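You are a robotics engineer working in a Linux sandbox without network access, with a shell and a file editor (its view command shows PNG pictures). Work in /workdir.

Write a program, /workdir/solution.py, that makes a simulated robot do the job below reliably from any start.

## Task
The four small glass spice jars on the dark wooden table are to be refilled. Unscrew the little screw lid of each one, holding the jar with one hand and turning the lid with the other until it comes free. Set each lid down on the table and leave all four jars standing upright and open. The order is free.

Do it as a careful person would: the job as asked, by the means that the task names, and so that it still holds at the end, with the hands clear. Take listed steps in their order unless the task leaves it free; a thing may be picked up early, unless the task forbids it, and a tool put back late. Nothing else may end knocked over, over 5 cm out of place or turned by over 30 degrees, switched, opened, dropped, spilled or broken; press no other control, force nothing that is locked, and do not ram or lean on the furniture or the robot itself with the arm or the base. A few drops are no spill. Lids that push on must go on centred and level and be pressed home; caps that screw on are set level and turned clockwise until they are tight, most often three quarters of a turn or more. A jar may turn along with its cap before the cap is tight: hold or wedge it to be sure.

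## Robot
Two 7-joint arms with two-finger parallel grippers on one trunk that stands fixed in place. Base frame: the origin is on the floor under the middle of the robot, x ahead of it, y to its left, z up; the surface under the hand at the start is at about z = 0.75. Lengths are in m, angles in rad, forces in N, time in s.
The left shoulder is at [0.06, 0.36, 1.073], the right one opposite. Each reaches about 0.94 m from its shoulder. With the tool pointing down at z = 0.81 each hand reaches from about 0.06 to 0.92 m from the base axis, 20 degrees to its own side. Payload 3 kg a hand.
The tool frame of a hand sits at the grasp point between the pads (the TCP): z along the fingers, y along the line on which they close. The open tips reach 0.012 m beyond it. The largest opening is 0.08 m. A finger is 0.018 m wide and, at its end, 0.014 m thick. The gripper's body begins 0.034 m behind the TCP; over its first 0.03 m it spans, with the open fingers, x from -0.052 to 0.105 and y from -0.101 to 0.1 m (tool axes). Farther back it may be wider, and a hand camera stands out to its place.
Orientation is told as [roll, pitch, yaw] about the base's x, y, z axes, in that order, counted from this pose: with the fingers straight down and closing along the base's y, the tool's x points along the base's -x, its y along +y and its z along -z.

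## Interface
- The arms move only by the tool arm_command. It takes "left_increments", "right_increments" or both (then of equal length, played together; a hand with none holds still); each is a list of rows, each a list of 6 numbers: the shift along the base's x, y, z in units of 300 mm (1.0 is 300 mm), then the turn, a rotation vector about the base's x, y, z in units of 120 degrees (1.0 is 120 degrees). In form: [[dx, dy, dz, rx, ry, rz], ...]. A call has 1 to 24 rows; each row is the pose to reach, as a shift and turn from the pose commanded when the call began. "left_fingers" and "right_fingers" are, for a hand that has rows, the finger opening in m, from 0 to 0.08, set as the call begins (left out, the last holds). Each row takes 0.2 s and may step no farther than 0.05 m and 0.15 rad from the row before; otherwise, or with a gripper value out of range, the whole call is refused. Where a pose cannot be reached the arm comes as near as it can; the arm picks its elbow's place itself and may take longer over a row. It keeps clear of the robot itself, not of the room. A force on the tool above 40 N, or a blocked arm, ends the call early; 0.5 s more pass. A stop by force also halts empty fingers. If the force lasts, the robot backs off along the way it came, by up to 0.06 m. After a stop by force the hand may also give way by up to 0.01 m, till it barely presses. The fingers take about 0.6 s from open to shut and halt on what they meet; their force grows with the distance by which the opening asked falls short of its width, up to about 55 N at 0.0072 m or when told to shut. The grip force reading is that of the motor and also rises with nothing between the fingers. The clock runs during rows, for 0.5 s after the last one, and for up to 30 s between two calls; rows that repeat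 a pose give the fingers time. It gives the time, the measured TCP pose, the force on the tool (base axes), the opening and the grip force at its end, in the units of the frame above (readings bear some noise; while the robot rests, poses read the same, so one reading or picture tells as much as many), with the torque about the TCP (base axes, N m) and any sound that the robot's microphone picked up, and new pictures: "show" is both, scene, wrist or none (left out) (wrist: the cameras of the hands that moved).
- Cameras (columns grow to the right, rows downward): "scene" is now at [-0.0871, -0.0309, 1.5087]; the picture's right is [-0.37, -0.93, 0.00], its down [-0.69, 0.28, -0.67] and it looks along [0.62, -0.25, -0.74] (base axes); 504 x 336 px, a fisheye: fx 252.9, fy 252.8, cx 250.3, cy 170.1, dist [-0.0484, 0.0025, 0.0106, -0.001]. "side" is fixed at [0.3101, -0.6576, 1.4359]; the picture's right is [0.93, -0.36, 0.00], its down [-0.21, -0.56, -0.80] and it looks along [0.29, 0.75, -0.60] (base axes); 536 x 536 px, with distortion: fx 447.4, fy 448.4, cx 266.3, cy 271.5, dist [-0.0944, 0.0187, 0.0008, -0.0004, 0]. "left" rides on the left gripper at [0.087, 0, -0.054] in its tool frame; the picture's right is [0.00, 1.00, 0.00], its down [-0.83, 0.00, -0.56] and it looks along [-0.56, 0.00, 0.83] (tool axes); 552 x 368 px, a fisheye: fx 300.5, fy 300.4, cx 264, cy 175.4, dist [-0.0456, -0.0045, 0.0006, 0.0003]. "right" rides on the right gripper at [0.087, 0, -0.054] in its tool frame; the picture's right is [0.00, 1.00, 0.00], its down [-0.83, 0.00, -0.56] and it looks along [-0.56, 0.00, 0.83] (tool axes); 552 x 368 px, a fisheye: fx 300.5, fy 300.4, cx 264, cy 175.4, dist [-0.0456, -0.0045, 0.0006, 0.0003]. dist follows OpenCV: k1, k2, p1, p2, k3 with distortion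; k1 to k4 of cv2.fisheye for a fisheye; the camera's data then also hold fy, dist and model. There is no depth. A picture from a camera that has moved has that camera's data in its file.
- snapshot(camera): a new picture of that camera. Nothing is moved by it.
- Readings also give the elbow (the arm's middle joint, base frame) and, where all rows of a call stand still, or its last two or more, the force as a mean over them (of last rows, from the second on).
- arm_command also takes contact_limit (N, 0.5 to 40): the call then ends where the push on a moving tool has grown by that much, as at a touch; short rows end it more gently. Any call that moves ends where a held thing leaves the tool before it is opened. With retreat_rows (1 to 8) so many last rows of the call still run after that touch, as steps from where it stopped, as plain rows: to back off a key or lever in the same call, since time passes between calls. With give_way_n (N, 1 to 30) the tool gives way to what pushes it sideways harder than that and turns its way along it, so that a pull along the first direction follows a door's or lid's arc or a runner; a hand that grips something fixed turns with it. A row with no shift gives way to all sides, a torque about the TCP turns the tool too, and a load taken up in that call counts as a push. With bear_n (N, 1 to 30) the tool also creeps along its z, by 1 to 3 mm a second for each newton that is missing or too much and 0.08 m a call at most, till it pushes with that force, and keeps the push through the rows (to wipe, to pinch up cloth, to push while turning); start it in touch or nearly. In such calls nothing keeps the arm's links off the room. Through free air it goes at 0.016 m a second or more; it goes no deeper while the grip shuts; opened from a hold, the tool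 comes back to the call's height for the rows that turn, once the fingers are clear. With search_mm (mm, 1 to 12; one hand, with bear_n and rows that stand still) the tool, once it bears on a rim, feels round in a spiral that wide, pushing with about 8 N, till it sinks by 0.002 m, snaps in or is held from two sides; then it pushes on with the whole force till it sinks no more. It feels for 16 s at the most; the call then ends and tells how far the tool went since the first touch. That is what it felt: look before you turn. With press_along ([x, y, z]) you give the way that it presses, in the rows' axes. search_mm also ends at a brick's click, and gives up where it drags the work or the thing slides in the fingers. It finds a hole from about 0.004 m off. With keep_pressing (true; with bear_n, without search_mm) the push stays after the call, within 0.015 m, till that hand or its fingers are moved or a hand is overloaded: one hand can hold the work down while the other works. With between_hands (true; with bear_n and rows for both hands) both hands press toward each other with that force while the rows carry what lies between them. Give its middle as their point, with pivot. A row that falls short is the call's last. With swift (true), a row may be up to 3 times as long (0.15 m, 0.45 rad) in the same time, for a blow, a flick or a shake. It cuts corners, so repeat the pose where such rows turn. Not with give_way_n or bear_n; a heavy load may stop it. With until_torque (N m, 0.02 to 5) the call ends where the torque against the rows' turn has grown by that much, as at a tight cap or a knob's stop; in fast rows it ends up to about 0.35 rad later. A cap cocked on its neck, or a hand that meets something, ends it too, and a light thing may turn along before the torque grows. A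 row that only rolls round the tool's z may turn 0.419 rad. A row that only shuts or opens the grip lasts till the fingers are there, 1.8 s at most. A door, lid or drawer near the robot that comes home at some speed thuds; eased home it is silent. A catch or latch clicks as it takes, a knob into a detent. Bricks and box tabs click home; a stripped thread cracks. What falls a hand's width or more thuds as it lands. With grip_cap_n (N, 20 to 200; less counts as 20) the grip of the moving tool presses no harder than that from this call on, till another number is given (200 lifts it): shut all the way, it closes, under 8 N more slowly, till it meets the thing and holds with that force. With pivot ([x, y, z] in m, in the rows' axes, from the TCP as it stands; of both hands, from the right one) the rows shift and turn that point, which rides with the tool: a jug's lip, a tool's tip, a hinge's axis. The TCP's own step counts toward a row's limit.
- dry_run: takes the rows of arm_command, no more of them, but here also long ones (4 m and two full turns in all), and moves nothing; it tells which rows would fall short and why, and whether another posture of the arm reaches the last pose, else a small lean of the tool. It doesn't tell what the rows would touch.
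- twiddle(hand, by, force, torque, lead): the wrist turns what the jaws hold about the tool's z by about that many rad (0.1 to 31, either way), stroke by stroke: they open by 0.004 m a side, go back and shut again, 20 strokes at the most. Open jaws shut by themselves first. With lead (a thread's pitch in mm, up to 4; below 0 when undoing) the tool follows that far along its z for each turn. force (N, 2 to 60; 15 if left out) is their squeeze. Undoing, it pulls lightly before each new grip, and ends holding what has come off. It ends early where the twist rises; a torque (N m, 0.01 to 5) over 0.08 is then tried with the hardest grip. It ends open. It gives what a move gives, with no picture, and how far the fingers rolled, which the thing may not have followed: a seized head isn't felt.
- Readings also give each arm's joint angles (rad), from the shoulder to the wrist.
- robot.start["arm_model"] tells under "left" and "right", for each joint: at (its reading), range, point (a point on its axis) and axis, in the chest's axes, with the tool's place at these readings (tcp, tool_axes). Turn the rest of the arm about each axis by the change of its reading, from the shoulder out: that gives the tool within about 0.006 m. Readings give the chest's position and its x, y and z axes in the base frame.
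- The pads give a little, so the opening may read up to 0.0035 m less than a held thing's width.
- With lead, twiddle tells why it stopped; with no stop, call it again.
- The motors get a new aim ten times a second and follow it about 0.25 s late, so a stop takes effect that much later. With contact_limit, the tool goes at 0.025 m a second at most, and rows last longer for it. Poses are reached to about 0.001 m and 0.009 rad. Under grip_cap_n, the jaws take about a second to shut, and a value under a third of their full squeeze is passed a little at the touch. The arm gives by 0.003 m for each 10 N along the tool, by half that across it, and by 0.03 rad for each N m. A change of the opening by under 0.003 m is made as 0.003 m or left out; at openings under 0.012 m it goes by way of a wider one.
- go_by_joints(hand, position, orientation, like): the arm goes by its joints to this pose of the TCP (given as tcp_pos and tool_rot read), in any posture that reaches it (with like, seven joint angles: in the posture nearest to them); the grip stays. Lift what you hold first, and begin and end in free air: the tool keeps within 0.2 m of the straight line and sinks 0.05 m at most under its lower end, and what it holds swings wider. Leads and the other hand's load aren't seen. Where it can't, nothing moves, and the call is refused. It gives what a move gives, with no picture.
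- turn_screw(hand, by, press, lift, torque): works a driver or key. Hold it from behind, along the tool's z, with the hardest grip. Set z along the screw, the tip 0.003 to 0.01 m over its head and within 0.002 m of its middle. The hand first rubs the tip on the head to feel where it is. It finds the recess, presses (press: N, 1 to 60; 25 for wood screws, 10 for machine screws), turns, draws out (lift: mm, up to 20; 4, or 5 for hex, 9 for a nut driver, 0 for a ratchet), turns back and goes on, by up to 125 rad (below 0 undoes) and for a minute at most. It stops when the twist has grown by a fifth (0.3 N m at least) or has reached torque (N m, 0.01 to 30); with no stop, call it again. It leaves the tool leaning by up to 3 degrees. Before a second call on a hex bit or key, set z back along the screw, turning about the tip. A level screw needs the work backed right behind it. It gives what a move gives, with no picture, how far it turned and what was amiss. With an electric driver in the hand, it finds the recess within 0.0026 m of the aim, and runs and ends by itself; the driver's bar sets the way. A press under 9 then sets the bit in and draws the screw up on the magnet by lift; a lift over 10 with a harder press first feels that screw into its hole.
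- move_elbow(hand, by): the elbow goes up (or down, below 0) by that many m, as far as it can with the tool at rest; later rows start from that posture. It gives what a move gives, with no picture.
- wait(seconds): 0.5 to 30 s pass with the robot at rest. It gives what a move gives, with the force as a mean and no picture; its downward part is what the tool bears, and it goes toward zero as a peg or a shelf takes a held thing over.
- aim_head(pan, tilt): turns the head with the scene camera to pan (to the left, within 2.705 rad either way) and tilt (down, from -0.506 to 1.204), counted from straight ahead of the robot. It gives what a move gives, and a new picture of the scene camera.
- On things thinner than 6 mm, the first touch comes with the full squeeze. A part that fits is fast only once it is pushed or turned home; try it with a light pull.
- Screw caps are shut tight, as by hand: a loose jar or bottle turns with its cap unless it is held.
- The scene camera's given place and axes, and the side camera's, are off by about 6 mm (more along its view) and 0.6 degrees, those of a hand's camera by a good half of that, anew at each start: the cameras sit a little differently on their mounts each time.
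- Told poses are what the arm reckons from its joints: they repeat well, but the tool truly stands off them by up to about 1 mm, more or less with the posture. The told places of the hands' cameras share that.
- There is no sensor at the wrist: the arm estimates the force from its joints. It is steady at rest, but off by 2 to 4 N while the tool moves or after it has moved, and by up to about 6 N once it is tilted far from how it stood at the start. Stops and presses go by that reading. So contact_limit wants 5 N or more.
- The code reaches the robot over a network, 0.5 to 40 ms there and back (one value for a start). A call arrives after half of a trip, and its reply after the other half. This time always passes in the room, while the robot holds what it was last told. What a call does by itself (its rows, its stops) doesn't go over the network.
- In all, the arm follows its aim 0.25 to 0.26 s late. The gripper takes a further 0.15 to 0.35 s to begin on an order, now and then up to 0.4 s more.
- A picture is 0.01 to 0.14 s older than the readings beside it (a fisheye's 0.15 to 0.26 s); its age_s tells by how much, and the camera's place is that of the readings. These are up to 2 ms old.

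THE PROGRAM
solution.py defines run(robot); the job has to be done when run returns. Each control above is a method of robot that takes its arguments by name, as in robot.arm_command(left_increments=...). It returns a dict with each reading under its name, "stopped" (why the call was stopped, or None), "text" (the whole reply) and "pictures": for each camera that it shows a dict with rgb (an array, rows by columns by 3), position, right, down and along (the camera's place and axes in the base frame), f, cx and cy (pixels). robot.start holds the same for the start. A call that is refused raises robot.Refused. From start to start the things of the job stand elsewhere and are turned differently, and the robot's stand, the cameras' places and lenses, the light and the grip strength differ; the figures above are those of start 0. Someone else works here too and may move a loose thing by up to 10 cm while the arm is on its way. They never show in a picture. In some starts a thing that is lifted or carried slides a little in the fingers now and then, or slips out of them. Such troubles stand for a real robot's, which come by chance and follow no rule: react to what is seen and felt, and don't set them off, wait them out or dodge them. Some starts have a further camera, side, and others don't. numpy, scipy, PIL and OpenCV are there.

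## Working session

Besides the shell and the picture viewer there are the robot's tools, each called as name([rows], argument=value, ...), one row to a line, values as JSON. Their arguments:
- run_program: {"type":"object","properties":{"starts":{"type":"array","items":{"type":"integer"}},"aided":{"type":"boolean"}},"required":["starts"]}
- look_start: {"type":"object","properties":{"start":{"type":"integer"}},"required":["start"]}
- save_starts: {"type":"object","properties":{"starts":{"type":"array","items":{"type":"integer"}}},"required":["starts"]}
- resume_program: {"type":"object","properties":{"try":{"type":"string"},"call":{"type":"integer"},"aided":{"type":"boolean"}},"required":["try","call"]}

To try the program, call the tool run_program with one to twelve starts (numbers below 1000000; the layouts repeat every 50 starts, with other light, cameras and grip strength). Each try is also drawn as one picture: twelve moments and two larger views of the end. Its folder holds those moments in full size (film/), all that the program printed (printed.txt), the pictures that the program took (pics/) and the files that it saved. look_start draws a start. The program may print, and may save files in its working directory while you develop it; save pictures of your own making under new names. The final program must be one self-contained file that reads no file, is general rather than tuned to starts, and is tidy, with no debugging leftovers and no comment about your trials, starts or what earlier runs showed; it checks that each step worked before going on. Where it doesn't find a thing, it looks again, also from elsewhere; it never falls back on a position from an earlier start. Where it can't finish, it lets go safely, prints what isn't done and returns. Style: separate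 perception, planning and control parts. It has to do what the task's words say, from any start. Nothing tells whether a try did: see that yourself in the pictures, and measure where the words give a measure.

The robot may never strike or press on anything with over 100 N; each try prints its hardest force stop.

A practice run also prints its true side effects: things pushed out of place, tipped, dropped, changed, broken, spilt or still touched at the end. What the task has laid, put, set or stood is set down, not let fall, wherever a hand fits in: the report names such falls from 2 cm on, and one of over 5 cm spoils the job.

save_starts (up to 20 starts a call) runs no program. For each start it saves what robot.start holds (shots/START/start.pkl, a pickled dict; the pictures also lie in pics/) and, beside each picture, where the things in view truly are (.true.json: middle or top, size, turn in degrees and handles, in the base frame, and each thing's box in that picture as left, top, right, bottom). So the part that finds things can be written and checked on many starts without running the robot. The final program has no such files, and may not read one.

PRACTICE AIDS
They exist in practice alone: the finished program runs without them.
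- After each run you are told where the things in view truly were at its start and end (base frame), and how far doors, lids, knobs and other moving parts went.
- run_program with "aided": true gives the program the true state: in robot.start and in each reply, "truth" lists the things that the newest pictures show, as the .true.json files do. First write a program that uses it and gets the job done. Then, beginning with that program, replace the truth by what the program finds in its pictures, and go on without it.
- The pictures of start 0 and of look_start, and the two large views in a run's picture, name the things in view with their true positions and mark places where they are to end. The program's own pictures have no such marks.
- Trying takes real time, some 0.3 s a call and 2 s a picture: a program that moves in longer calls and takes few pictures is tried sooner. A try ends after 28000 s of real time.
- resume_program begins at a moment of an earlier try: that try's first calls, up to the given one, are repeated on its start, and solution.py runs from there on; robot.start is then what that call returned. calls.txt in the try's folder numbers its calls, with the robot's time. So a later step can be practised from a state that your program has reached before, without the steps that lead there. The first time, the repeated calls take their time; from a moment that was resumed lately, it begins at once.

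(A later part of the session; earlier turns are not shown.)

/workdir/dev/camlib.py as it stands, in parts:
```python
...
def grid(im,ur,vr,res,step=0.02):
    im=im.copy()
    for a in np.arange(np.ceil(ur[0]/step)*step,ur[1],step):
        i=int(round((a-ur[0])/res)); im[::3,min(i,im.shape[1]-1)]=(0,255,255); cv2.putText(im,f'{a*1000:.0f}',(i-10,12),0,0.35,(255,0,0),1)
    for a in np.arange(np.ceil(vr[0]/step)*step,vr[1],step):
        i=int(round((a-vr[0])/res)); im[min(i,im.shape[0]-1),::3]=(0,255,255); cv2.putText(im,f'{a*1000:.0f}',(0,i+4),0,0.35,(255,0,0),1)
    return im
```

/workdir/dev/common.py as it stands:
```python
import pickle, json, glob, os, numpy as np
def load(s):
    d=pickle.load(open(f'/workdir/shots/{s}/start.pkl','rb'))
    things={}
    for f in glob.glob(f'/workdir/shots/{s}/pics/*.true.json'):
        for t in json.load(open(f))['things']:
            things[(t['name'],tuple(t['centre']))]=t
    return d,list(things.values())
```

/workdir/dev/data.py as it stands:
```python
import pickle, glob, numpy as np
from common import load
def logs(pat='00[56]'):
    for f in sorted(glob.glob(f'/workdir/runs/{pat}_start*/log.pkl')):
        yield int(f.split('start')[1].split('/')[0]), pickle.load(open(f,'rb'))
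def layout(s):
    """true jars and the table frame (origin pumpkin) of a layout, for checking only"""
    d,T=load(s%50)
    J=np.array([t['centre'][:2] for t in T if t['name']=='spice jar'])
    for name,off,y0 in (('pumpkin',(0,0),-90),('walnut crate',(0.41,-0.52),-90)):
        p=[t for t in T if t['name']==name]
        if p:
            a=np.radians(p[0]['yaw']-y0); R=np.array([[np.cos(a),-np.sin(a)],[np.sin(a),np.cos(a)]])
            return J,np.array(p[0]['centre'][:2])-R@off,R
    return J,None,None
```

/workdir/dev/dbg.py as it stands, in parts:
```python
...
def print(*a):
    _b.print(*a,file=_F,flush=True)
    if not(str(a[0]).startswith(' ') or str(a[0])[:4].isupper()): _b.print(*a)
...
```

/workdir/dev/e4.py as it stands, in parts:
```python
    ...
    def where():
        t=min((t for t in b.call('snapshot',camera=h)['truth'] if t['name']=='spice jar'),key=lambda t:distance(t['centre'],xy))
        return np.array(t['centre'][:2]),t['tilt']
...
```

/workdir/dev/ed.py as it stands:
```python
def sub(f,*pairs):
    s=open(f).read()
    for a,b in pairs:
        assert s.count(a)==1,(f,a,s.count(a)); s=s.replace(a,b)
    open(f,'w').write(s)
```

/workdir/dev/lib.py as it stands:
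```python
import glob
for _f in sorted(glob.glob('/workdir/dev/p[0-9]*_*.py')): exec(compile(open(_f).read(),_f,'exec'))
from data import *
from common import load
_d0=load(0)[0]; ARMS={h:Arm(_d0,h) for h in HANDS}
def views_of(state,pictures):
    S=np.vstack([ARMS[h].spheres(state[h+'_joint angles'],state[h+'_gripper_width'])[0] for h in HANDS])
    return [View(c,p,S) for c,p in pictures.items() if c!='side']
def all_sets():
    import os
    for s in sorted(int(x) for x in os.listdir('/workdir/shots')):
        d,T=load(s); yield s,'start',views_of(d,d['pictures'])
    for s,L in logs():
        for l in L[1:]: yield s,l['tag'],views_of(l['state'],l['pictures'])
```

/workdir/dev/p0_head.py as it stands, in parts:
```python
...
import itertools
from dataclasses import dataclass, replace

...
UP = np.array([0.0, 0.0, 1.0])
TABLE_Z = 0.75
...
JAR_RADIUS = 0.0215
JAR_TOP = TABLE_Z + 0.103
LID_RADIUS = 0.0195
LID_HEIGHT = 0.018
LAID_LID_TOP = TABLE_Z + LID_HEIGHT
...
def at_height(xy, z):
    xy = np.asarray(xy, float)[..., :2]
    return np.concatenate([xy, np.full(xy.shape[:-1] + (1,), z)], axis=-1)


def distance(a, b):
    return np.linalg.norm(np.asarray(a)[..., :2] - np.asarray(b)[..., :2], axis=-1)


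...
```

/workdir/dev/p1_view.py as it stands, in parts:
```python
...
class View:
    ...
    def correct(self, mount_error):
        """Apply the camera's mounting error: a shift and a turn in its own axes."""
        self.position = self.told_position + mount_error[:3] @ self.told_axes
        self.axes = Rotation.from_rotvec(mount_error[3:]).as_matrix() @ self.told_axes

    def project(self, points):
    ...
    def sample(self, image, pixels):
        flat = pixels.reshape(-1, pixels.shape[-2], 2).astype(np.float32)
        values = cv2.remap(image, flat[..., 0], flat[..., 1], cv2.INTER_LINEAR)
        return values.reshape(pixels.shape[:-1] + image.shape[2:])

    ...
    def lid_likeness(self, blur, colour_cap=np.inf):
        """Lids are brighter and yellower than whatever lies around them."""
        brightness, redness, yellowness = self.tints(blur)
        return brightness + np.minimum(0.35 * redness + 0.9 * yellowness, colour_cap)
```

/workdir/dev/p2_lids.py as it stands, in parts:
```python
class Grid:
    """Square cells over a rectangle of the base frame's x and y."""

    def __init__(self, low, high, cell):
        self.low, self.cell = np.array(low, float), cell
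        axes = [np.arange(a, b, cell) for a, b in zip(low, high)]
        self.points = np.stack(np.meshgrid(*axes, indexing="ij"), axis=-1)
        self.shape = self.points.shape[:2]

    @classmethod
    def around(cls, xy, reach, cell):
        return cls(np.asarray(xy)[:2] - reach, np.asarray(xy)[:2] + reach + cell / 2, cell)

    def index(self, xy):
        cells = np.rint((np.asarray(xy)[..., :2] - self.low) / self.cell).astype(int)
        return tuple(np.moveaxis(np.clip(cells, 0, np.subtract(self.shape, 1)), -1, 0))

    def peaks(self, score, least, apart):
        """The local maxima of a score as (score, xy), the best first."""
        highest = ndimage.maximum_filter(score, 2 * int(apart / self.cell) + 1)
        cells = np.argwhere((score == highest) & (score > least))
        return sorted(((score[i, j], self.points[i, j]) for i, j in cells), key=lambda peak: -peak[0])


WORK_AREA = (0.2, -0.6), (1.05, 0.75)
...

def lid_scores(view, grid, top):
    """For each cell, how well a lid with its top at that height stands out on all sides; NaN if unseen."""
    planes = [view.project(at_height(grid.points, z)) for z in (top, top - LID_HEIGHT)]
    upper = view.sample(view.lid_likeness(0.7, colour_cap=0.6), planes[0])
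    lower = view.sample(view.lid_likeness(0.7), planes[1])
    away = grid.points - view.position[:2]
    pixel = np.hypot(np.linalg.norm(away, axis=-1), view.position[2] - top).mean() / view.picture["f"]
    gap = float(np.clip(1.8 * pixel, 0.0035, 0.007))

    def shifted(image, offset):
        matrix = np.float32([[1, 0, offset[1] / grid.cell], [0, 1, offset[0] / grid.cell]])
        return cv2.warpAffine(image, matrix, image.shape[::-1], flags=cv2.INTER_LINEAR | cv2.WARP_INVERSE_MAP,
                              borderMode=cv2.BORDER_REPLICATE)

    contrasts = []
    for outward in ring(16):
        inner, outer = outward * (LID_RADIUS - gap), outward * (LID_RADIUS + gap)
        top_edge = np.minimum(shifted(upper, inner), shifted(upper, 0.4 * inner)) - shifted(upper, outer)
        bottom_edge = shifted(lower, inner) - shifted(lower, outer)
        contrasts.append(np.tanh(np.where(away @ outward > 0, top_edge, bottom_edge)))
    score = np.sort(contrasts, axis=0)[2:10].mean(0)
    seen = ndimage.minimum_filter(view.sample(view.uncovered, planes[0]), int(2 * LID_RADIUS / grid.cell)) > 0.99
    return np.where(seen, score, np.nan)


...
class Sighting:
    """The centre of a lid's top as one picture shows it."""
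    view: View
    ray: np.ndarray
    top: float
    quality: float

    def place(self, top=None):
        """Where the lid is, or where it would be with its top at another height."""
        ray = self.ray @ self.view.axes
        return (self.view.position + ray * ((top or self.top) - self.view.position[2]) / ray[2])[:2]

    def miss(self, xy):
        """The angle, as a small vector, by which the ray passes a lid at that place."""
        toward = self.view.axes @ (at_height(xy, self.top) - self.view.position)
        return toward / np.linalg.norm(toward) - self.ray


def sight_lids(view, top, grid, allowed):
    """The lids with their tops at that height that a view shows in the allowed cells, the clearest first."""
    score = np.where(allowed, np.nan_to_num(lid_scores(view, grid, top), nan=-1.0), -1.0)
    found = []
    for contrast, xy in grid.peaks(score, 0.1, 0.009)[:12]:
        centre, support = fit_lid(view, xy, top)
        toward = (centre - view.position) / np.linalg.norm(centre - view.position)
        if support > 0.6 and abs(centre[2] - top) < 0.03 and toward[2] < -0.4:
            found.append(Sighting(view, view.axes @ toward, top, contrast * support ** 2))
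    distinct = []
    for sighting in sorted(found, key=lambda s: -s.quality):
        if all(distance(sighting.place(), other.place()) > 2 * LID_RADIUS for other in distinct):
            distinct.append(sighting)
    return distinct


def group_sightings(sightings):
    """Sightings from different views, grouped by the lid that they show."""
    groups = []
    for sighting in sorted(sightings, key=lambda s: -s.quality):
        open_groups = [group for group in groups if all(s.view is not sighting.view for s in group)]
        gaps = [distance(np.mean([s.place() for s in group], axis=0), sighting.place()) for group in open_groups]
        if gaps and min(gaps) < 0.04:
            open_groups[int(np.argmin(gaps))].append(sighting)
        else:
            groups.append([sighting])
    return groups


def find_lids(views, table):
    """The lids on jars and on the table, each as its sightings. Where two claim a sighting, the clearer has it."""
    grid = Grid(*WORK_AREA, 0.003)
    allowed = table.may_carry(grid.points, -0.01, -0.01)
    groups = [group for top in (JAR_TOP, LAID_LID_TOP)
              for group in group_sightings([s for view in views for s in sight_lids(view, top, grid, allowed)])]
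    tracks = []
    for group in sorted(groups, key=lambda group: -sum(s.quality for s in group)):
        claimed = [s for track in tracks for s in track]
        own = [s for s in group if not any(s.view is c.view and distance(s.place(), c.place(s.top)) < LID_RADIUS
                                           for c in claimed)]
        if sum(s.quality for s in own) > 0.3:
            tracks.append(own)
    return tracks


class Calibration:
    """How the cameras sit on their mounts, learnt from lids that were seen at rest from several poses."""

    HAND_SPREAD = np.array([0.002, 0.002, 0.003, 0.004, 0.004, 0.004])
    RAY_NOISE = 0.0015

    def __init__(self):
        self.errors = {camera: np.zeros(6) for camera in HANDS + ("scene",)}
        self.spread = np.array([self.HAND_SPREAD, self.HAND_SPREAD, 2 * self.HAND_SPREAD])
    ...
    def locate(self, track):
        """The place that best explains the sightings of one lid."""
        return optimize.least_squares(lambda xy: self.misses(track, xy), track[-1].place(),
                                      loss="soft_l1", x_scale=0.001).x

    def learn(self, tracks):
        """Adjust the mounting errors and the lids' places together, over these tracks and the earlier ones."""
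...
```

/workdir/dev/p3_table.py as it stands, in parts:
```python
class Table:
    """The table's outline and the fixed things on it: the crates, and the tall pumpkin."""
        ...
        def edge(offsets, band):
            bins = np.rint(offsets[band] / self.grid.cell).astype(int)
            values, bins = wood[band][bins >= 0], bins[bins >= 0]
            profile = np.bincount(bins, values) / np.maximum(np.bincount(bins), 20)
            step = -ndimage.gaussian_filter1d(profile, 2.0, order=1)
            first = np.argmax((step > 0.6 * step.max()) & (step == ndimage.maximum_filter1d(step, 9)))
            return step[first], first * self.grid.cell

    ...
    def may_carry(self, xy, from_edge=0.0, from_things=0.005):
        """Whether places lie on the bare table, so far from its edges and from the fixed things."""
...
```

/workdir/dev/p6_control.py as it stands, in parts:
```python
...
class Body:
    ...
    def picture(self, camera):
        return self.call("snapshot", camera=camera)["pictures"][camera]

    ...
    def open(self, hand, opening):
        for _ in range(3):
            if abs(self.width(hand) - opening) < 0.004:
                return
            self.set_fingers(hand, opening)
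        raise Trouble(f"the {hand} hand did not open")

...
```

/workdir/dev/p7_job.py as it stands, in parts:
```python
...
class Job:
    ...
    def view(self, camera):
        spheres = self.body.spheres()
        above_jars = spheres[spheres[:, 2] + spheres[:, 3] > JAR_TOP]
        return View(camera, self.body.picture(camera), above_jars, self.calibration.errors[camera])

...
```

run_program(starts=[0,3,13,64], aided=true)

```text
start 0: the program ran to its end; ended at 481 s after 294 calls; force stops 0; side effects: spice jar was pushed out of place; picture: runs/011_start0/film.png
truly, at the start (base frame, m): spice jar middle [0.486, 0.12, 0.8], turned 124.0 degrees; spice jar middle [0.492, -0.051, 0.8], turned -77.0 degrees; spice jar middle [0.609, 0.015, 0.8], turned 79.0 degrees; spice jar middle [0.82, -0.206, 0.8], turned -10.0 degrees; lid middle [0.486, 0.12, 0.844], turned 124.0 degrees; lid middle [0.609, 0.015, 0.844], turned 79.0 degrees; lid middle [0.492, -0.051, 0.844], turned -77.0 degrees; lid middle [0.82, -0.206, 0.844], turned -10.0 degrees; quince middle [0.864, 0.326, 0.795], turned -169.0 degrees; pumpkin middle [0.502, 0.543, 0.837], turned -86.0 degrees; quince middle [0.855, 0.422, 0.797], turned -152.0 degrees; walnut middle [0.887, 0.07, 0.772], turned -93.0 degrees; walnut middle [0.945, 0.161, 0.772], turned 73.0 degrees; quince middle [0.957, 0.332, 0.797], turned -17.0 degrees; walnut middle [0.929, 0.07, 0.771], turned -166.0 degrees; quince middle [0.849, 0.516, 0.797], turned -50.0 degrees
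truly, at the end (base frame, m): spice jar middle [0.483, 0.119, 0.8], turned 123.0 degrees; spice jar middle [0.491, -0.053, 0.8], turned -77.0 degrees; spice jar middle [0.608, 0.015, 0.8], turned 79.0 degrees; spice jar middle [0.684, -0.16, 0.8], turned -8.0 degrees

start 3: the program ran to its end; ended at 350 s after 210 calls; force stops 0; side effects: none; picture: runs/011_start3/film.png
truly, at the start (base frame, m): spice jar middle [0.421, -0.109, 0.8], turned 96.0 degrees; spice jar middle [0.468, -0.2, 0.8], turned -143.0 degrees; spice jar middle [0.714, 0.171, 0.8], turned -130.0 degrees; spice jar middle [0.617, -0.266, 0.8], turned 39.0 degrees; lid middle [0.468, -0.2, 0.844], turned -143.0 degrees; lid middle [0.617, -0.266, 0.844], turned 39.0 degrees; lid middle [0.714, 0.171, 0.844], turned -130.0 degrees; lid middle [0.421, -0.109, 0.844], turned 96.0 degrees; pumpkin middle [0.558, 0.428, 0.837], turned -96.0 degrees; quince middle [0.878, 0.153, 0.795], turned -178.0 degrees; quince middle [0.886, 0.249, 0.797], turned -162.0 degrees; quince middle [0.895, 0.343, 0.797], turned -60.0 degrees
truly, at the end (base frame, m): spice jar middle [0.421, -0.109, 0.8], turned 96.0 degrees; spice jar middle [0.467, -0.2, 0.8], turned -135.0 degrees; spice jar middle [0.714, 0.172, 0.8], turned -130.0 degrees; spice jar middle [0.617, -0.266, 0.8], turned 38.0 degrees; lid middle [0.421, -0.109, 0.844], turned 96.0 degrees

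start 13: the program ran to its end; ended at 490 s after 287 calls; force stops 0; side effects: spice jar was pushed out of place; picture: runs/011_start13/film.png
truly, at the start (base frame, m): spice jar middle [0.337, -0.149, 0.8], turned 95.0 degrees; spice jar middle [0.513, 0.001, 0.8], turned -8.0 degrees; spice jar middle [0.721, 0.046, 0.8], turned -59.0 degrees; spice jar middle [0.557, -0.261, 0.8], turned 62.0 degrees; lid middle [0.513, 0.001, 0.844], turned -8.0 degrees; lid middle [0.557, -0.261, 0.844], turned 62.0 degrees; lid middle [0.721, 0.046, 0.844], turned -59.0 degrees; lid middle [0.337, -0.149, 0.844], turned 95.0 degrees; quince middle [0.817, 0.198, 0.795], turned -174.0 degrees; pumpkin middle [0.476, 0.446, 0.837], turned -91.0 degrees; walnut middle [0.817, -0.059, 0.772], turned -98.0 degrees
truly, at the end (base frame, m): spice jar middle [0.337, -0.151, 0.8], turned 105.0 degrees; spice jar middle [0.513, 0.001, 0.8], turned -8.0 degrees; spice jar middle [0.602, 0.16, 0.8], turned -59.0 degrees; spice jar middle [0.554, -0.264, 0.8], turned 61.0 degrees; pumpkin middle [0.476, 0.446, 0.837], turned -91.0 degrees

start 64: the program ran to its end; ended at 543 s after 326 calls; force stops 0; side effects: spice jar was pushed out of place; spice jar was pushed out of place; spice jar was pushed out of place; picture: runs/011_start64/film.png
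truly, at the start (base frame, m): spice jar middle [0.614, 0.186, 0.8], turned 15.0 degrees; spice jar middle [0.593, -0.113, 0.8], turned 141.0 degrees; spice jar middle [0.62, 0.106, 0.8], turned 144.0 degrees; spice jar middle [0.57, -0.226, 0.8], turned 120.0 degrees; lid middle [0.57, -0.226, 0.844], turned 120.0 degrees; lid middle [0.614, 0.186, 0.844], turned 15.0 degrees; pumpkin middle [0.511, 0.35, 0.837], turned -91.0 degrees; lid middle [0.62, 0.106, 0.844], turned 144.0 degrees; lid middle [0.593, -0.113, 0.844], turned 141.0 degrees; walnut middle [0.849, -0.239, 0.771], turned 179.0 degrees; walnut middle [0.861, -0.286, 0.771], turned 28.0 degrees; walnut middle [0.851, -0.156, 0.772], turned -98.0 degrees; walnut middle [0.886, -0.21, 0.771], turned 28.0 degrees; walnut middle [0.905, -0.255, 0.771], turned -172.0 degrees; walnut middle [0.893, -0.16, 0.771], turned -171.0 degrees; walnut middle [0.872, -0.115, 0.771], turned -79.0 degrees
truly, at the end (base frame, m): spice jar middle [0.518, 0.079, 0.8], turned 18.0 degrees; spice jar middle [0.678, -0.201, 0.8], turned 141.0 degrees; spice jar middle [0.528, -0.034, 0.8], turned 145.0 degrees; spice jar middle [0.57, -0.226, 0.8], turned 121.0 degrees; pumpkin middle [0.511, 0.35, 0.837], turned -91.0 degrees
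```

```bash
cd /workdir/dev; for s in 0 3 13 64; do echo == $s; grep -E "^(OPEN|Start|SURV|LID|TRANS)" ../runs/011_start$s/trace.txt | sed 's/ open .* q/ q/' | awk '/^LID/{printf "%s", substr($2,1,1); next} {print}' | cut -c1-230 | tail -7; done
cat > t_open.py <<'E'
from lib import *
ims=[]
for s,L in logs('011'):
    last=[l for l in L if l['tag']=='survey'][-3:]
    J=[np.array(t['centre'][:2]) for t in last[-1]['truth'] if t['name']=='spice jar']
    tops=[l for l in L if l['tag']=='top']
    for j in J:
        ls=last+[l for l in tops if distance(l['state'][list(l['pictures'])[0]+'_tcp_pos'],j)<0.02]
        if len(ls)<5: continue
        for l in ls:
            v=views_of(l['state'],l['pictures'])[0]; c0=at_height(j,0.815); rng=np.linalg.norm(c0-v.position)
            px=v.project(c0); r=int(0.06*v.picture['f']/rng)+1; k=80/r
            M=np.float32([[k,0,80-k*px[0]],[0,k,80-k*px[1]]])
            im=cv2.warpAffine(v.rgb,M,(160,160),flags=cv2.INTER_CUBIC).clip(0,255).astype(np.uint8)
            ims.append(im)
while len(ims)%10: ims.append(ims[0]*0)
cv2.imwrite('t.png',np.vstack([np.hstack(ims[i:i+10]) for i in range(0,len(ims),10)])[...,::-1])
E
python3 t_open.py
```

```text
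== 0
FFFFTSURVEY t=155 closed [[0.608, 0.015], [0.492, -0.051], [0.486, 0.121]] lids [[0.72, -0.099]] q [(3, 1.81), (3, 1.7), (3, 1.6), (3, 1.24)]
OPEN_JAR [0.608, 0.015] holder left -100.0
FFFFTSURVEY t=245 closed [[0.492, -0.051], [0.486, 0.121]] lids [[0.72, -0.1], [0.679, -0.04]] q [(3, 1.65), (3, 1.52), (3, 1.21), (3, 1.15)]
OPEN_JAR [0.492, -0.051] holder right 100.0
FFFFTSURVEY t=336 closed [[0.486, 0.121]] lids [[0.599, 0.101], [0.72, -0.099], [0.679, -0.04]] q [(3, 1.53), (2, 1.27), (3, 1.19), (3, 1.16)]
OPEN_JAR [0.486, 0.121] holder left -70.0
FFFFTSURVEY t=432 closed [] lids [[0.599, 0.101], [0.72, -0.099], [0.679, -0.04], [0.642, 0.181]] q [(3, 1.62), (3, 1.59), (3, 1.14), (2, 0.52)]
== 3
SURVEY t=6 closed [[0.616, -0.267], [0.466, -0.201], [0.419, -0.11], [0.717, 0.172]] lids [] q [(3, 1.34), (3, 1.17), (3, 1.07), (2, 0.88)]
OPEN_JAR [0.718, 0.172] holder right 0.0
FFFFTSURVEY t=130 closed [[0.618, -0.266], [0.468, -0.2], [0.421, -0.109]] lids [[0.681, 0.022]] q [(3, 1.27), (3, 1.2), (3, 1.11), (3, 1.06)]
OPEN_JAR [0.618, -0.266] holder right 130.0
FFFFTSURVEY t=222 closed [[0.421, -0.109], [0.468, -0.2]] lids [[0.619, -0.18], [0.68, 0.022]] q [(3, 1.37), (3, 1.12), (3, 1.09), (3, 1.08)]
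OPEN_JAR [0.468, -0.2] holder right 60.0
FFFFTSURVEY t=315 closed [] lids [[0.619, -0.18], [0.68, 0.022], [0.501, -0.14]] q [(3, 1.28), (3, 1.13), (3, 0.86)]
== 13
FFFFTSURVEY t=163 closed [[0.602, 0.16], [0.513, 0.002], [0.557, -0.262]] lids [[0.418, -0.081]] q [(3, 1.9), (3, 1.77), (2, 1.19), (2, 0.97)]
OPEN_JAR [0.557, -0.262] holder right 90.0
FFFFTSURVEY t=254 closed [[0.602, 0.161], [0.513, 0.002]] lids [[0.599, -0.199], [0.418, -0.081]] q [(3, 1.91), (3, 1.77), (3, 1.68), (2, 0.92)]
OPEN_JAR [0.602, 0.161] holder right 10.0
FFFFTSURVEY t=352 closed [[0.513, 0.001]] lids [[0.599, -0.199], [0.639, 0.038], [0.418, -0.082]] q [(3, 1.78), (3, 1.71), (3, 1.57), (3, 1.1)]
OPEN_JAR [0.513, 0.001] holder right 80.0
FFFFTSURVEY t=444 closed [] lids [[0.459, 0.06], [0.599, -0.2], [0.639, 0.038], [0.418, -0.082]] q [(3, 1.77), (3, 1.7), (3, 1.62), (3, 1.16)]
== 64
FFFFTSURVEY t=208 closed [[0.528, -0.035], [0.518, 0.078], [0.571, -0.228]] lids [[0.681, -0.283]] q [(3, 1.29), (3, 1.27), (3, 0.92), (2, 0.62)]
OPEN_JAR [0.571, -0.228] holder right 90.0
FFFFTSURVEY t=300 closed [[0.528, -0.034], [0.518, 0.079]] lids [[0.541, -0.159], [0.682, -0.282]] q [(3, 1.32), (3, 1.28), (3, 1.21), (3, 1.1)]
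OPEN_JAR [0.528, -0.034] holder right 50.0
FFFFTSURVEY t=397 closed [[0.518, 0.078]] lids [[0.541, -0.159], [0.681, -0.282], [0.602, -0.017]] q [(3, 1.25), (3, 1.16), (3, 1.11), (3, 0.85)]
OPEN_JAR [0.518, 0.078] holder left -10.0
FFFFTSURVEY t=494 closed [] lids [[0.541, -0.159], [0.681, -0.282], [0.602, -0.017], [0.58, 0.119]] q [(3, 1.25), (3, 1.15), (3, 0.96), (2, 0.36)]
```

View /workdir/dev/t.png

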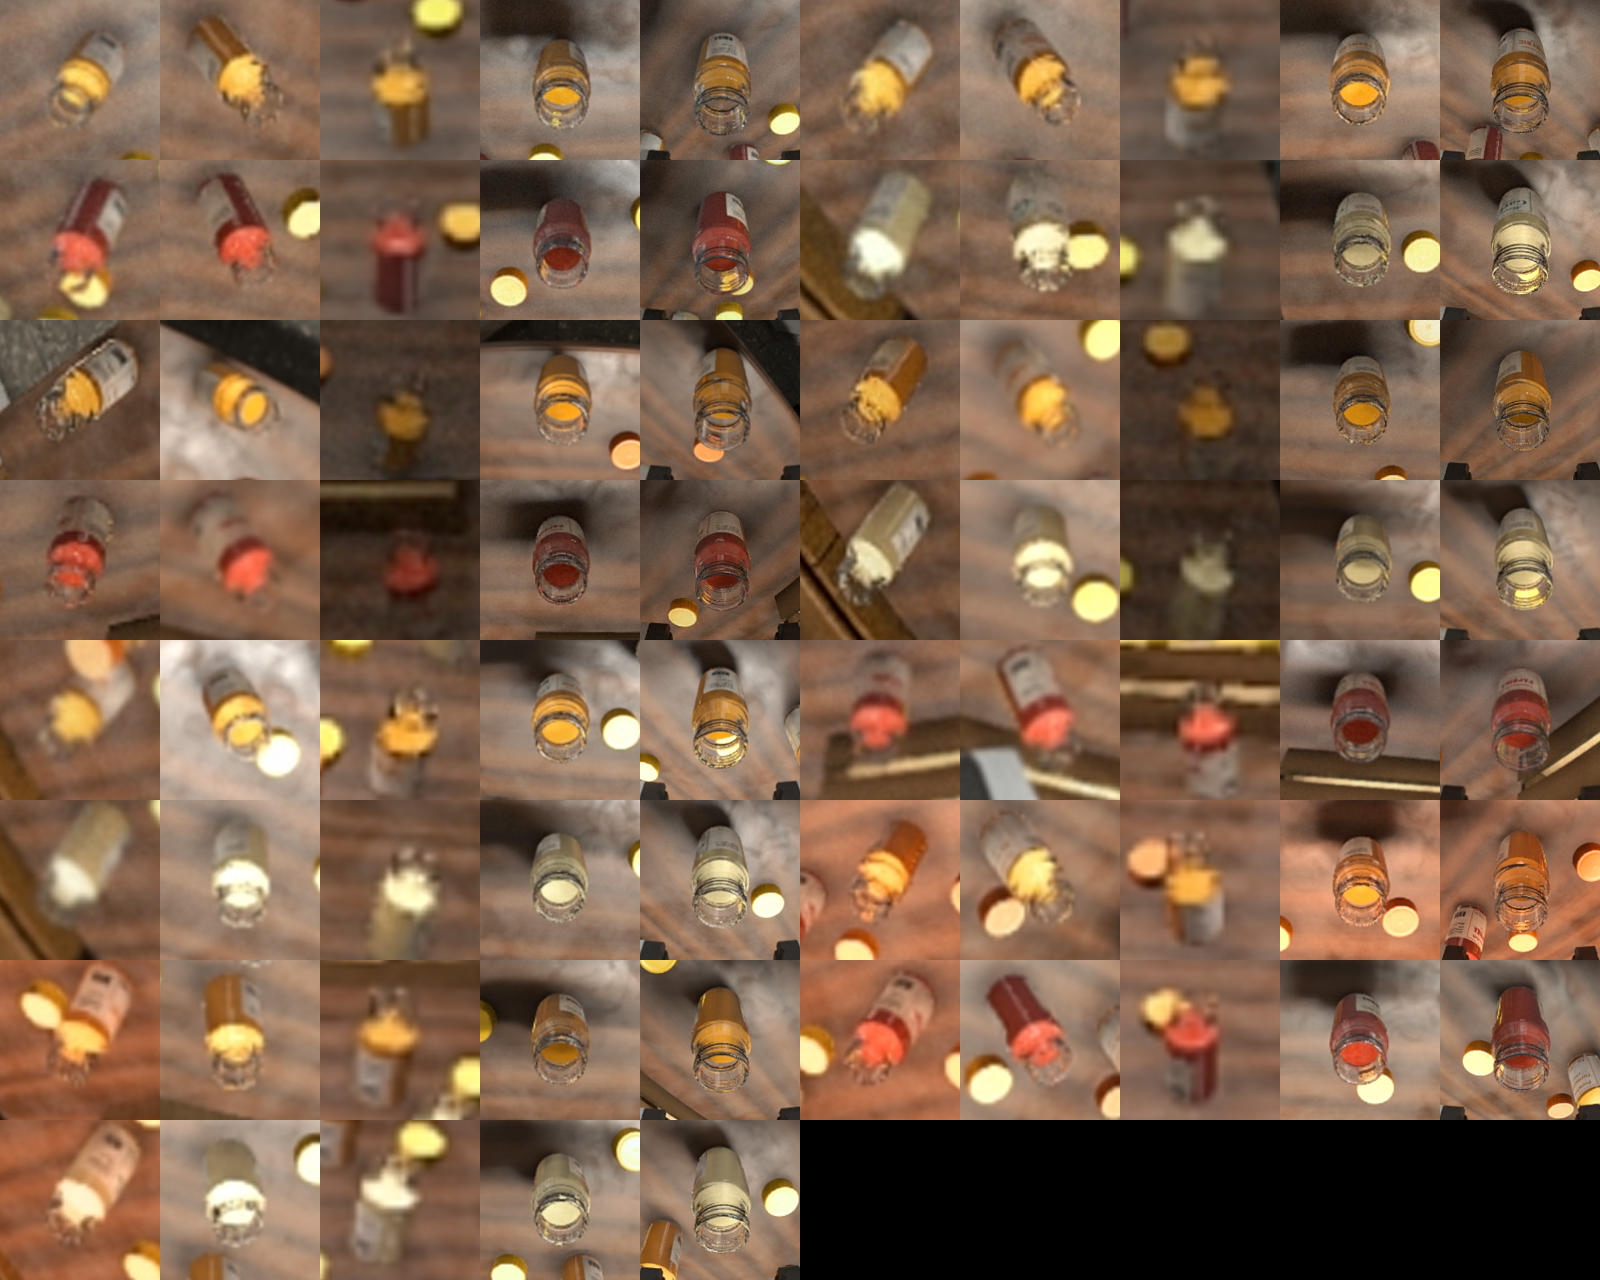

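```bash
cd /workdir/dev; cat > t_sp.py <<'E'
from lib import *
import lib
def calib(L):
    V=[views_of(l['state'],l['pictures'])[0] for l in L[:9]]; T=Table(V[:3]); tr=find_lids(V[:3],T)
    for v in V[3:]:
        for t in tr:
            g=Grid.around(t[0].place(),0.06,0.0015); S=sight_lids(v,JAR_TOP,g,distance(g.points,t[0].place())<0.03)
            if S and distance(v.position,t[0].place())<0.12: t.append(S[0])
    K=Calibration(); K.learn(tr); return K,T
def body_scores(view,grid):
    tints=np.dstack(view.tints(0.8))*np.float32([1,2.5,2.5])
    away=grid.points-view.position[:2]; start=np.arctan2(away[...,1],away[...,0])[...,None]
    graz=np.arccos(np.clip(-JAR_RADIUS/np.linalg.norm(away,axis=-1),-1,1))[...,None]
    share=np.concatenate([np.zeros(8),np.linspace(0,1,10)[1:-1],np.ones(8)])
    z=TABLE_Z+np.concatenate([np.linspace(0.01,0.065,8),np.full(8,ZB),np.linspace(0.01,0.065,8)])
    ang=start+graz+share*(2*np.pi-2*graz); out=np.stack([np.cos(ang),np.sin(ang),0*ang],-1)
    axis=at_height(grid.points,0)[:,:,None]+z[:,None]*UP
    a,b=(view.sample(tints,view.project(axis+r*out)) for r in (JAR_RADIUS-0.0025,JAR_RADIUS+0.0005))
    return np.tanh(np.linalg.norm(a-b,axis=-1)/0.4).mean(-1)
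E={}; B={}
for s,L in logs('011'):
    K,T=calib(L)
    def vw(l):
        v=views_of(l['state'],l['pictures'])[0]; v.correct(K.errors[v.camera]); return v
    last=[l for l in L if l['tag']=='survey'][-3:]; V=[vw(l) for l in last]
    J=[np.array(t['centre'][:2]) for t in last[-1]['truth'] if t['name']=='spice jar']
    tops=[l for l in L if l['tag']=='top']
    for j in J:
        ls=[l for l in tops if distance(l['state'][list(l['pictures'])[0]+'_tcp_pos'],j)<0.02]
        if not ls: continue
        g=Grid.around(j,0.06,0.0015)
        for top,dep in ((0.819,0.0),(0.822,0.0),(0.825,0.0),(0.825,0.005),(0.828,0.008),(0.83,0.018)):
            lib.LID_HEIGHT=dep; P=[]
            for v in V:
                sc=np.nan_to_num(lid_scores(v,g,top),nan=-1); sc[distance(g.points,j)>0.03]=-1
                P.append(np.r_[g.points.reshape(-1,2)[sc.argmax()]-j,sc.max()])
            P=np.array(P); P=P[P[:,2]>0]; E.setdefault((top,dep),[]).append([1000*np.linalg.norm(P[:,:2],axis=1).max(),1000*np.linalg.norm(P[:,:2].mean(0)),P[:,2].min(),P[:,2].sum(),len(P)])
        lib.LID_HEIGHT=0.018
        for k,l in enumerate(ls):
          for ZB in (0.001,0.003,0.005):
            v=vw(l); g=Grid.around(j,0.05,0.001); sc=body_scores(v,g); p=g.points.reshape(-1,2)[sc.argmax()]-j
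            u=(j-v.position[:2]); u/=np.linalg.norm(u)
            B.setdefault((k,ZB),[]).append([1000*p@u,1000*(p[0]*u[1]-p[1]*u[0]),sc.max(),sc[distance(g.points,j)>0.02].max()])
for k,v in E.items(): print(k,np.percentile(v,[0,50,100],axis=0).round(2).tolist())
for k,v in B.items(): print(k,np.percentile(v,[0,50,100],axis=0).round(2).tolist())
E
python3 t_sp.py
```

```text
(0.819, 0.0) [[2.12, 0.5, 0.11, 0.72, 3.0], [8.08, 4.03, 0.3, 1.12, 3.0], [29.77, 10.0, 0.53, 1.83, 3.0]]
(0.822, 0.0) [[4.5, 1.41, 0.11, 0.73, 3.0], [12.09, 6.02, 0.3, 1.13, 3.0], [29.89, 10.2, 0.53, 1.83, 3.0]]
(0.825, 0.0) [[7.5, 4.03, 0.12, 0.74, 3.0], [15.3, 7.65, 0.31, 1.14, 3.0], [29.89, 12.78, 0.53, 1.84, 3.0]]
(0.825, 0.005) [[3.0, 1.58, 0.14, 0.76, 3.0], [12.37, 6.02, 0.3, 1.14, 3.0], [29.89, 14.71, 0.56, 1.78, 3.0]]
(0.828, 0.008) [[4.5, 2.92, 0.14, 0.73, 3.0], [12.82, 6.58, 0.3, 1.13, 3.0], [29.55, 16.1, 0.51, 1.72, 3.0]]
(0.83, 0.018) [[6.18, 1.8, 0.1, 0.51, 3.0], [10.92, 5.66, 0.21, 0.89, 3.0], [25.46, 10.0, 0.39, 1.44, 3.0]]
(0, 0.001) [[-3.0, -1.0, 0.69, 0.55], [-1.0, 0.97, 0.81, 0.66], [18.08, 6.46, 0.91, 0.75]]
(0, 0.003) [[-3.0, -0.99, 0.69, 0.55], [-1.01, 0.02, 0.81, 0.66], [17.08, 5.52, 0.92, 0.76]]
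(0, 0.005) [[-3.0, -0.99, 0.69, 0.55], [-2.0, 0.01, 0.83, 0.67], [17.08, 5.52, 0.93, 0.76]]
(1, 0.001) [[-70.35, -12.0, 1.0, 1.0], [-68.09, -7.09, 1.0, 1.0], [-64.3, 11.38, 1.0, 1.0]]
(1, 0.003) [[-70.35, -12.0, 1.0, 1.0], [-68.09, -7.09, 1.0, 1.0], [-64.3, 11.38, 1.0, 1.0]]
(1, 0.005) [[-70.35, -12.0, 1.0, 1.0], [-68.09, -7.09, 1.0, 1.0], [-64.3, 11.38, 1.0, 1.0]]
```

```bash
cd /workdir/dev; python3 - <<'E'
from ed import sub
sub('t_sp.py',("((0.819,0.0),(0.822,0.0),(0.825,0.0),(0.825,0.005),(0.828,0.008),(0.83,0.018))","((0.812,0.0),(0.814,0.0),(0.816,0.0),(0.818,0.004))"),
("sc=body_scores(v,g); p=","sc=body_scores(v,g); sc[distance(g.points,j)>0.04]=0; p="))
E
cat >> t_sp.py <<'E'
print(np.round(B[(0,0.001)],2).T); print(np.round(B[(1,0.001)],2).T); print(np.round(E[(0.814,0.0)],2).T)
E
python3 t_sp.py
```

```text
(0.812, 0.0) [[1.5, 0.5, 0.1, 0.7, 3.0], [7.5, 4.0, 0.28, 1.09, 3.0], [29.58, 11.7, 0.52, 1.82, 3.0]]
(0.814, 0.0) [[1.5, 0.5, 0.11, 0.71, 3.0], [6.36, 2.69, 0.29, 1.1, 3.0], [29.58, 11.54, 0.53, 1.84, 3.0]]
(0.816, 0.0) [[2.12, 1.12, 0.11, 0.71, 3.0], [6.71, 2.5, 0.29, 1.11, 3.0], [29.12, 10.51, 0.52, 1.82, 3.0]]
(0.818, 0.004) [[4.5, 1.58, 0.13, 0.65, 3.0], [6.36, 3.54, 0.3, 1.13, 3.0], [29.89, 10.3, 0.55, 1.81, 3.0]]
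(0, 0.001) [[-3.0, -1.0, 0.69, 0.52], [-1.0, 0.97, 0.81, 0.66], [18.08, 6.46, 0.91, 0.75]]
(0, 0.003) [[-3.0, -0.99, 0.69, 0.54], [-1.01, 0.02, 0.81, 0.66], [17.08, 5.52, 0.92, 0.76]]
(0, 0.005) [[-3.0, -0.99, 0.69, 0.55], [-2.0, 0.01, 0.83, 0.65], [17.08, 5.52, 0.93, 0.76]]
(1, 0.001) [[-4.24, -1.73, 0.67, 0.59], [0.0, -0.18, 0.81, 0.74], [24.99, 1.82, 0.97, 0.81]]
(1, 0.003) [[-2.82, -1.73, 0.68, 0.58], [-0.76, -0.0, 0.8, 0.74], [24.38, 1.94, 0.97, 0.82]]
(1, 0.005) [[-3.58, -1.29, 0.7, 0.57], [-1.41, -0.0, 0.8, 0.73], [22.19, 1.94, 0.97, 0.81]]
[[-1.000e-02  1.721e+01 -1.000e+00 -1.000e+00  0.000e+00  0.000e+00
  -1.000e+00 -1.980e+00  1.808e+01 -3.000e+00 -1.000e+00 -1.000e+00
  -1.010e+00 -2.050e+00 -1.030e+00]
 [-1.000e+00  6.460e+00  0.000e+00  1.000e-02  1.000e+00 -0.000e+00
  -3.000e-02  1.040e+00  4.710e+00 -5.000e-02  1.000e+00 -0.000e+00
   2.000e+00  1.940e+00  9.700e-01]
 [ 8.600e-01  7.500e-01  8.800e-01  7.800e-01  8.600e-01  8.100e-01
   9.100e-01  7.700e-01  8.100e-01  8.100e-01  8.000e-01  8.400e-01
   7.500e-01  8.500e-01  6.900e-01]
 [ 6.300e-01  6.900e-01  6.700e-01  5.800e-01  6.300e-01  6.800e-01
   7.000e-01  5.500e-01  7.500e-01  6.600e-01  5.200e-01  6.900e-01
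   6.200e-01  7.400e-01  5.400e-01]]
[[24.99 23.54 -0.12 -4.24 -0.77  0.    2.82 -2.81  0.64 11.52 -0.65  2.05
   0.   -1.55 -0.62]
 [ 0.55 -1.73 -1.41 -0.18  0.64 -0.   -0.2  -0.36  0.76  1.82 -0.76 -0.88
  -0.    1.27 -0.78]
 [ 0.79  0.81  0.9   0.67  0.84  0.89  0.82  0.78  0.84  0.76  0.75  0.78
   0.97  0.97  0.7 ]
 [ 0.79  0.81  0.73  0.61  0.74  0.72  0.77  0.59  0.81  0.75  0.64  0.75
   0.74  0.71  0.59]]
[[ 7.5   4.74  1.5   1.5   8.08  4.74  6.36  6.    4.5  12.09  5.41 10.92
  10.61 29.58 10.06]
 [ 4.53  2.    0.5   0.5   4.3   1.58  2.    2.55  1.8   7.38  3.61  6.08
   2.69 11.54  4.61]
 [ 0.53  0.49  0.21  0.25  0.52  0.45  0.19  0.29  0.41  0.3   0.17  0.37
   0.25  0.21  0.11]
 [ 1.71  1.69  0.74  1.03  1.84  1.61  0.87  1.1   1.5   1.08  0.84  1.36
   1.21  0.85  0.71]
 [ 3.    3.    3.    3.    3.    3.    3.    3.    3.    3.    3.    3.
   3.    3.    3.  ]]
```

```bash
cd /workdir/dev; python3 - <<'E'
from ed import sub
sub('p0_head.py',("LID_RADIUS = 0.0195\n","NECK_RADIUS = 0.017\nSPICE_TOP = TABLE_Z + 0.065\nLID_RADIUS = 0.0195\n"),("import dataclass, replace","import dataclass, field, replace"))
sub('p1_view.py',('''colour_cap)


class Grid''','''colour_cap)

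    def spice_likeness(self, blur):
        """The spice in an open jar, be it pale, yellow or red, stands out from the jar's wall and the wood."""
        brightness, redness, yellowness = self.tints(blur)
        return brightness + 0.6 * redness + 0.4 * yellowness


class Grid'''))
s=open('p2_lids.py').read()
a=s.index('def lid_scores'); b=s.index("    away = grid.points - view.position[:2]")
s=s[:a]+'''def disc_scores(view, grid, top):
    """For each cell, how well a lid or a jar's spice at that height stands out on all sides; NaN if unseen."""
    if top == SPICE_TOP:
        depth, images = 0.0, [view.spice_likeness(0.7)] * 2
    else:
        depth, images = LID_HEIGHT, [view.lid_likeness(0.7, colour_cap=0.6), view.lid_likeness(0.7)]
    planes = [view.project(at_height(grid.points, z)) for z in (top, top - depth)]
    upper, lower = map(view.sample, images, planes)
'''+s[b:]
s=s.replace('lid_scores','disc_scores')
s=s.replace('''    """The centre of a lid's top as one picture shows it."""''','''    """The centre of a lid's top, or of the spice in a jar, as one picture shows it."""''')
s=s.replace('''    def place(self, top=None):
        """Where the lid is, or where it would be with its top at another height."""''','''    @classmethod
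    def through(cls, view, point, top, quality):
        toward = point - view.position
        return cls(view, view.axes @ toward / np.linalg.norm(toward), top, float(quality))

    def place(self, top=None):
        """Where the thing is, or where it would be with its top at another height."""''')
s=s.replace('''        toward = (centre - view.position) / np.linalg.norm(centre - view.position)
        if support > 0.6 and abs(centre[2] - top) < 0.03 and toward[2] < -0.4:
            found.append(Sighting(view, view.axes @ toward, top, contrast * support ** 2))
''','''        steep_enough = view.position[2] - top > 0.4 * distance(xy, view.position)
        if support > 0.6 and abs(centre[2] - top) < 0.03 and steep_enough:
            found.append(Sighting.through(view, centre, top, contrast * support ** 2))
''')
s=s.replace('def group_sightings(sightings):','def group_sightings(sightings, tolerance):').replace("min(gaps) < 0.04","min(gaps) < tolerance")
a=s.index('def find_lids'); b=s.index('class Calibration')
s=s[:a]+'''def wall_scores(view, grid):
    """For each cell, the share of a standing jar's sides and foot along which the picture has an edge."""
    tints = np.dstack(view.tints(0.8)) * np.float32([1.0, 2.5, 2.5])
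    away = grid.points - view.position[:2]
    bearing = np.arctan2(away[..., 1:], away[..., :1])
    grazing = np.arccos(np.clip(-JAR_RADIUS / np.linalg.norm(away, axis=-1, keepdims=True), -1, 1))
    around = np.concatenate([np.zeros(8), np.linspace(0, 1, 10)[1:-1], np.ones(8)])
    heights = TABLE_Z + np.concatenate([np.linspace(0.01, 0.062, 8), np.full(8, 0.002), np.linspace(0.01, 0.062, 8)])
    angles = bearing + grazing + around * (2 * np.pi - 2 * grazing)
    outward = np.stack([np.cos(angles), np.sin(angles), np.zeros_like(angles)], axis=-1)
    axis = at_height(grid.points, 0.0)[:, :, None] + np.outer(heights, UP)
    inside, outside = (view.sample(tints, view.project(axis + (JAR_RADIUS + gap) * outward)) for gap in (-0.0025, 0.0005))
    return np.tanh(np.linalg.norm(inside - outside, axis=-1) / 0.4).mean(-1)


def fit_jar(views, xy, reach):
    """The place near xy at which a jar's outline fits the views best, and how well it does."""
    grid = Grid.around(xy, reach, 0.001)
    score = np.mean([wall_scores(view, grid) for view in views], axis=0)
    best = np.unravel_index(np.argmax(score - 0.1 * (distance(grid.points, xy) / reach) ** 2), grid.shape)
    return grid.points[best], score[best]


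def sight_open_jars(views, grid, allowed):
    """Places where the views agree on a disc of spice, each as its sightings."""
    scores = np.array([disc_scores(view, grid, SPICE_TOP) for view in views])
    seen = np.isfinite(scores)
    scores = ndimage.maximum_filter(np.nan_to_num(scores), (1, 3, 3)).clip(0) * seen
    agreed = ndimage.gaussian_filter(scores.sum(0) - scores.max(0), 1.0)
    groups = []
    for _, rough in grid.peaks(np.where(allowed, agreed, 0.0), 0.08, 0.02)[:10]:
        cell = grid.index(rough)
        witnesses = [(view, score[cell]) for view, score in zip(views, scores) if score[cell] > 0.05]
        if len(witnesses) > 1:
            xy, fit = fit_jar([view for view, _ in witnesses], rough, 0.012)
            if fit > 0.3:
                groups.append([Sighting.through(view, at_height(xy, SPICE_TOP), SPICE_TOP, quality)
                               for view, quality in witnesses])
    return groups


def clarity(track):
    return sum(sighting.quality for sighting in track)


def find_things(views, table, tolerance):
    """Closed jars, open jars and loose lids, each as its sightings. Where two claim one, the clearer has it."""
    grid = Grid(*WORK_AREA, 0.003)
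    allowed = table.may_carry(grid.points, -0.01, -0.01)
    groups = sight_open_jars(views, grid, allowed)
    for top in (JAR_TOP, LAID_LID_TOP):
        groups += group_sightings([s for view in views for s in sight_lids(view, top, grid, allowed)], tolerance)
    tracks = []
    for group in sorted(groups, key=clarity, reverse=True):
        claimed = [s for track in tracks for s in track]
        own = [s for s in group if not any(s.view is c.view and distance(s.place(), c.place(s.top)) < LID_RADIUS
                                           for c in claimed)]
        if len(own) > 1 and clarity(own) > 0.3 and all(distance(own[0].place(), t[0].place()) > 0.03 for t in tracks):
            tracks.append(own)
    return tracks


'''+s[b:]
open('p2_lids.py','w').write(s)
E
cat >> lib.py <<'E'
def calib(L):
    V=[views_of(l['state'],l['pictures'])[0] for l in L[:9]]; T=Table(V[:3]); tr=[t for t in find_things(V[:3],T,0.04) if t[0].top==JAR_TOP]
    for v in V[3:]:
        for t in tr:
            g=Grid.around(t[0].place(),0.06,0.0015); S=sight_lids(v,JAR_TOP,g,distance(g.points,t[0].place())<0.03)
            if S and distance(v.position,t[0].place())<0.12: t.append(S[0])
    K=Calibration(); K.learn(tr); return K,T
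E
cat > t_sv.py <<'E'
from lib import *
import sys,time
N={JAR_TOP:'C',SPICE_TOP:'O',LAID_LID_TOP:'l'}
for s,L in logs(sys.argv[1]):
    K,T=calib(L); S=[l for l in L if l['tag']=='survey']
    for i in range(0,len(S)-2,3):
        V=[views_of(l['state'],l['pictures'])[0] for l in S[i:i+3]]
        if i:
            for v in V: v.correct(K.errors[v.camera])
        J=np.array([t['centre'][:2] for l in S[i:i+3] for t in l['truth'] if t['name']=='spice jar'])
        tr=find_things(V,T,0.015 if i else 0.04)
        print(s,' '.join('%s%d:%.2f'%(N[t[0].top],len(t),clarity(t))+('' if t[0].top==LAID_LID_TOP else '/%d'%(1000*distance(J,K.locate(t)).min()))+('(%.2f)'%fit_jar([x.view for x in t],t[0].place(),0.002)[1] if t[0].top==SPICE_TOP else '') for t in sorted(tr,key=lambda t:-t[0].top)))
E
time python3 t_sv.py 011
```

```text
Traceback (most recent call last):
  File "<stdin>", line 3, in <module>
  File "/workdir/dev/ed.py", line 4, in sub
    assert s.count(a)==1,(f,a,s.count(a)); s=s.replace(a,b)
           ^^^^^^^^^^^^^
AssertionError: ('p1_view.py', 'colour_cap)\n\n\nclass Grid', 0)
Traceback (most recent call last):
  File "/workdir/dev/t_sv.py", line 5, in <module>
    K,T=calib(L); S=[l for l in L if l['tag']=='survey']
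        ~~~~~^^^
  File "/workdir/dev/lib.py", line 16, in calib
    V=[views_of(l['state'],l['pictures'])[0] for l in L[:9]]; T=Table(V[:3]); tr=[t for t in find_things(V[:3],T,0.04) if t[0].top==JAR_TOP]
                                                                                             ^^^^^^^^^^^
NameError: name 'find_things' is not defined

real	0m0.761s
user	0m0.879s
sys	0m0.082s
```

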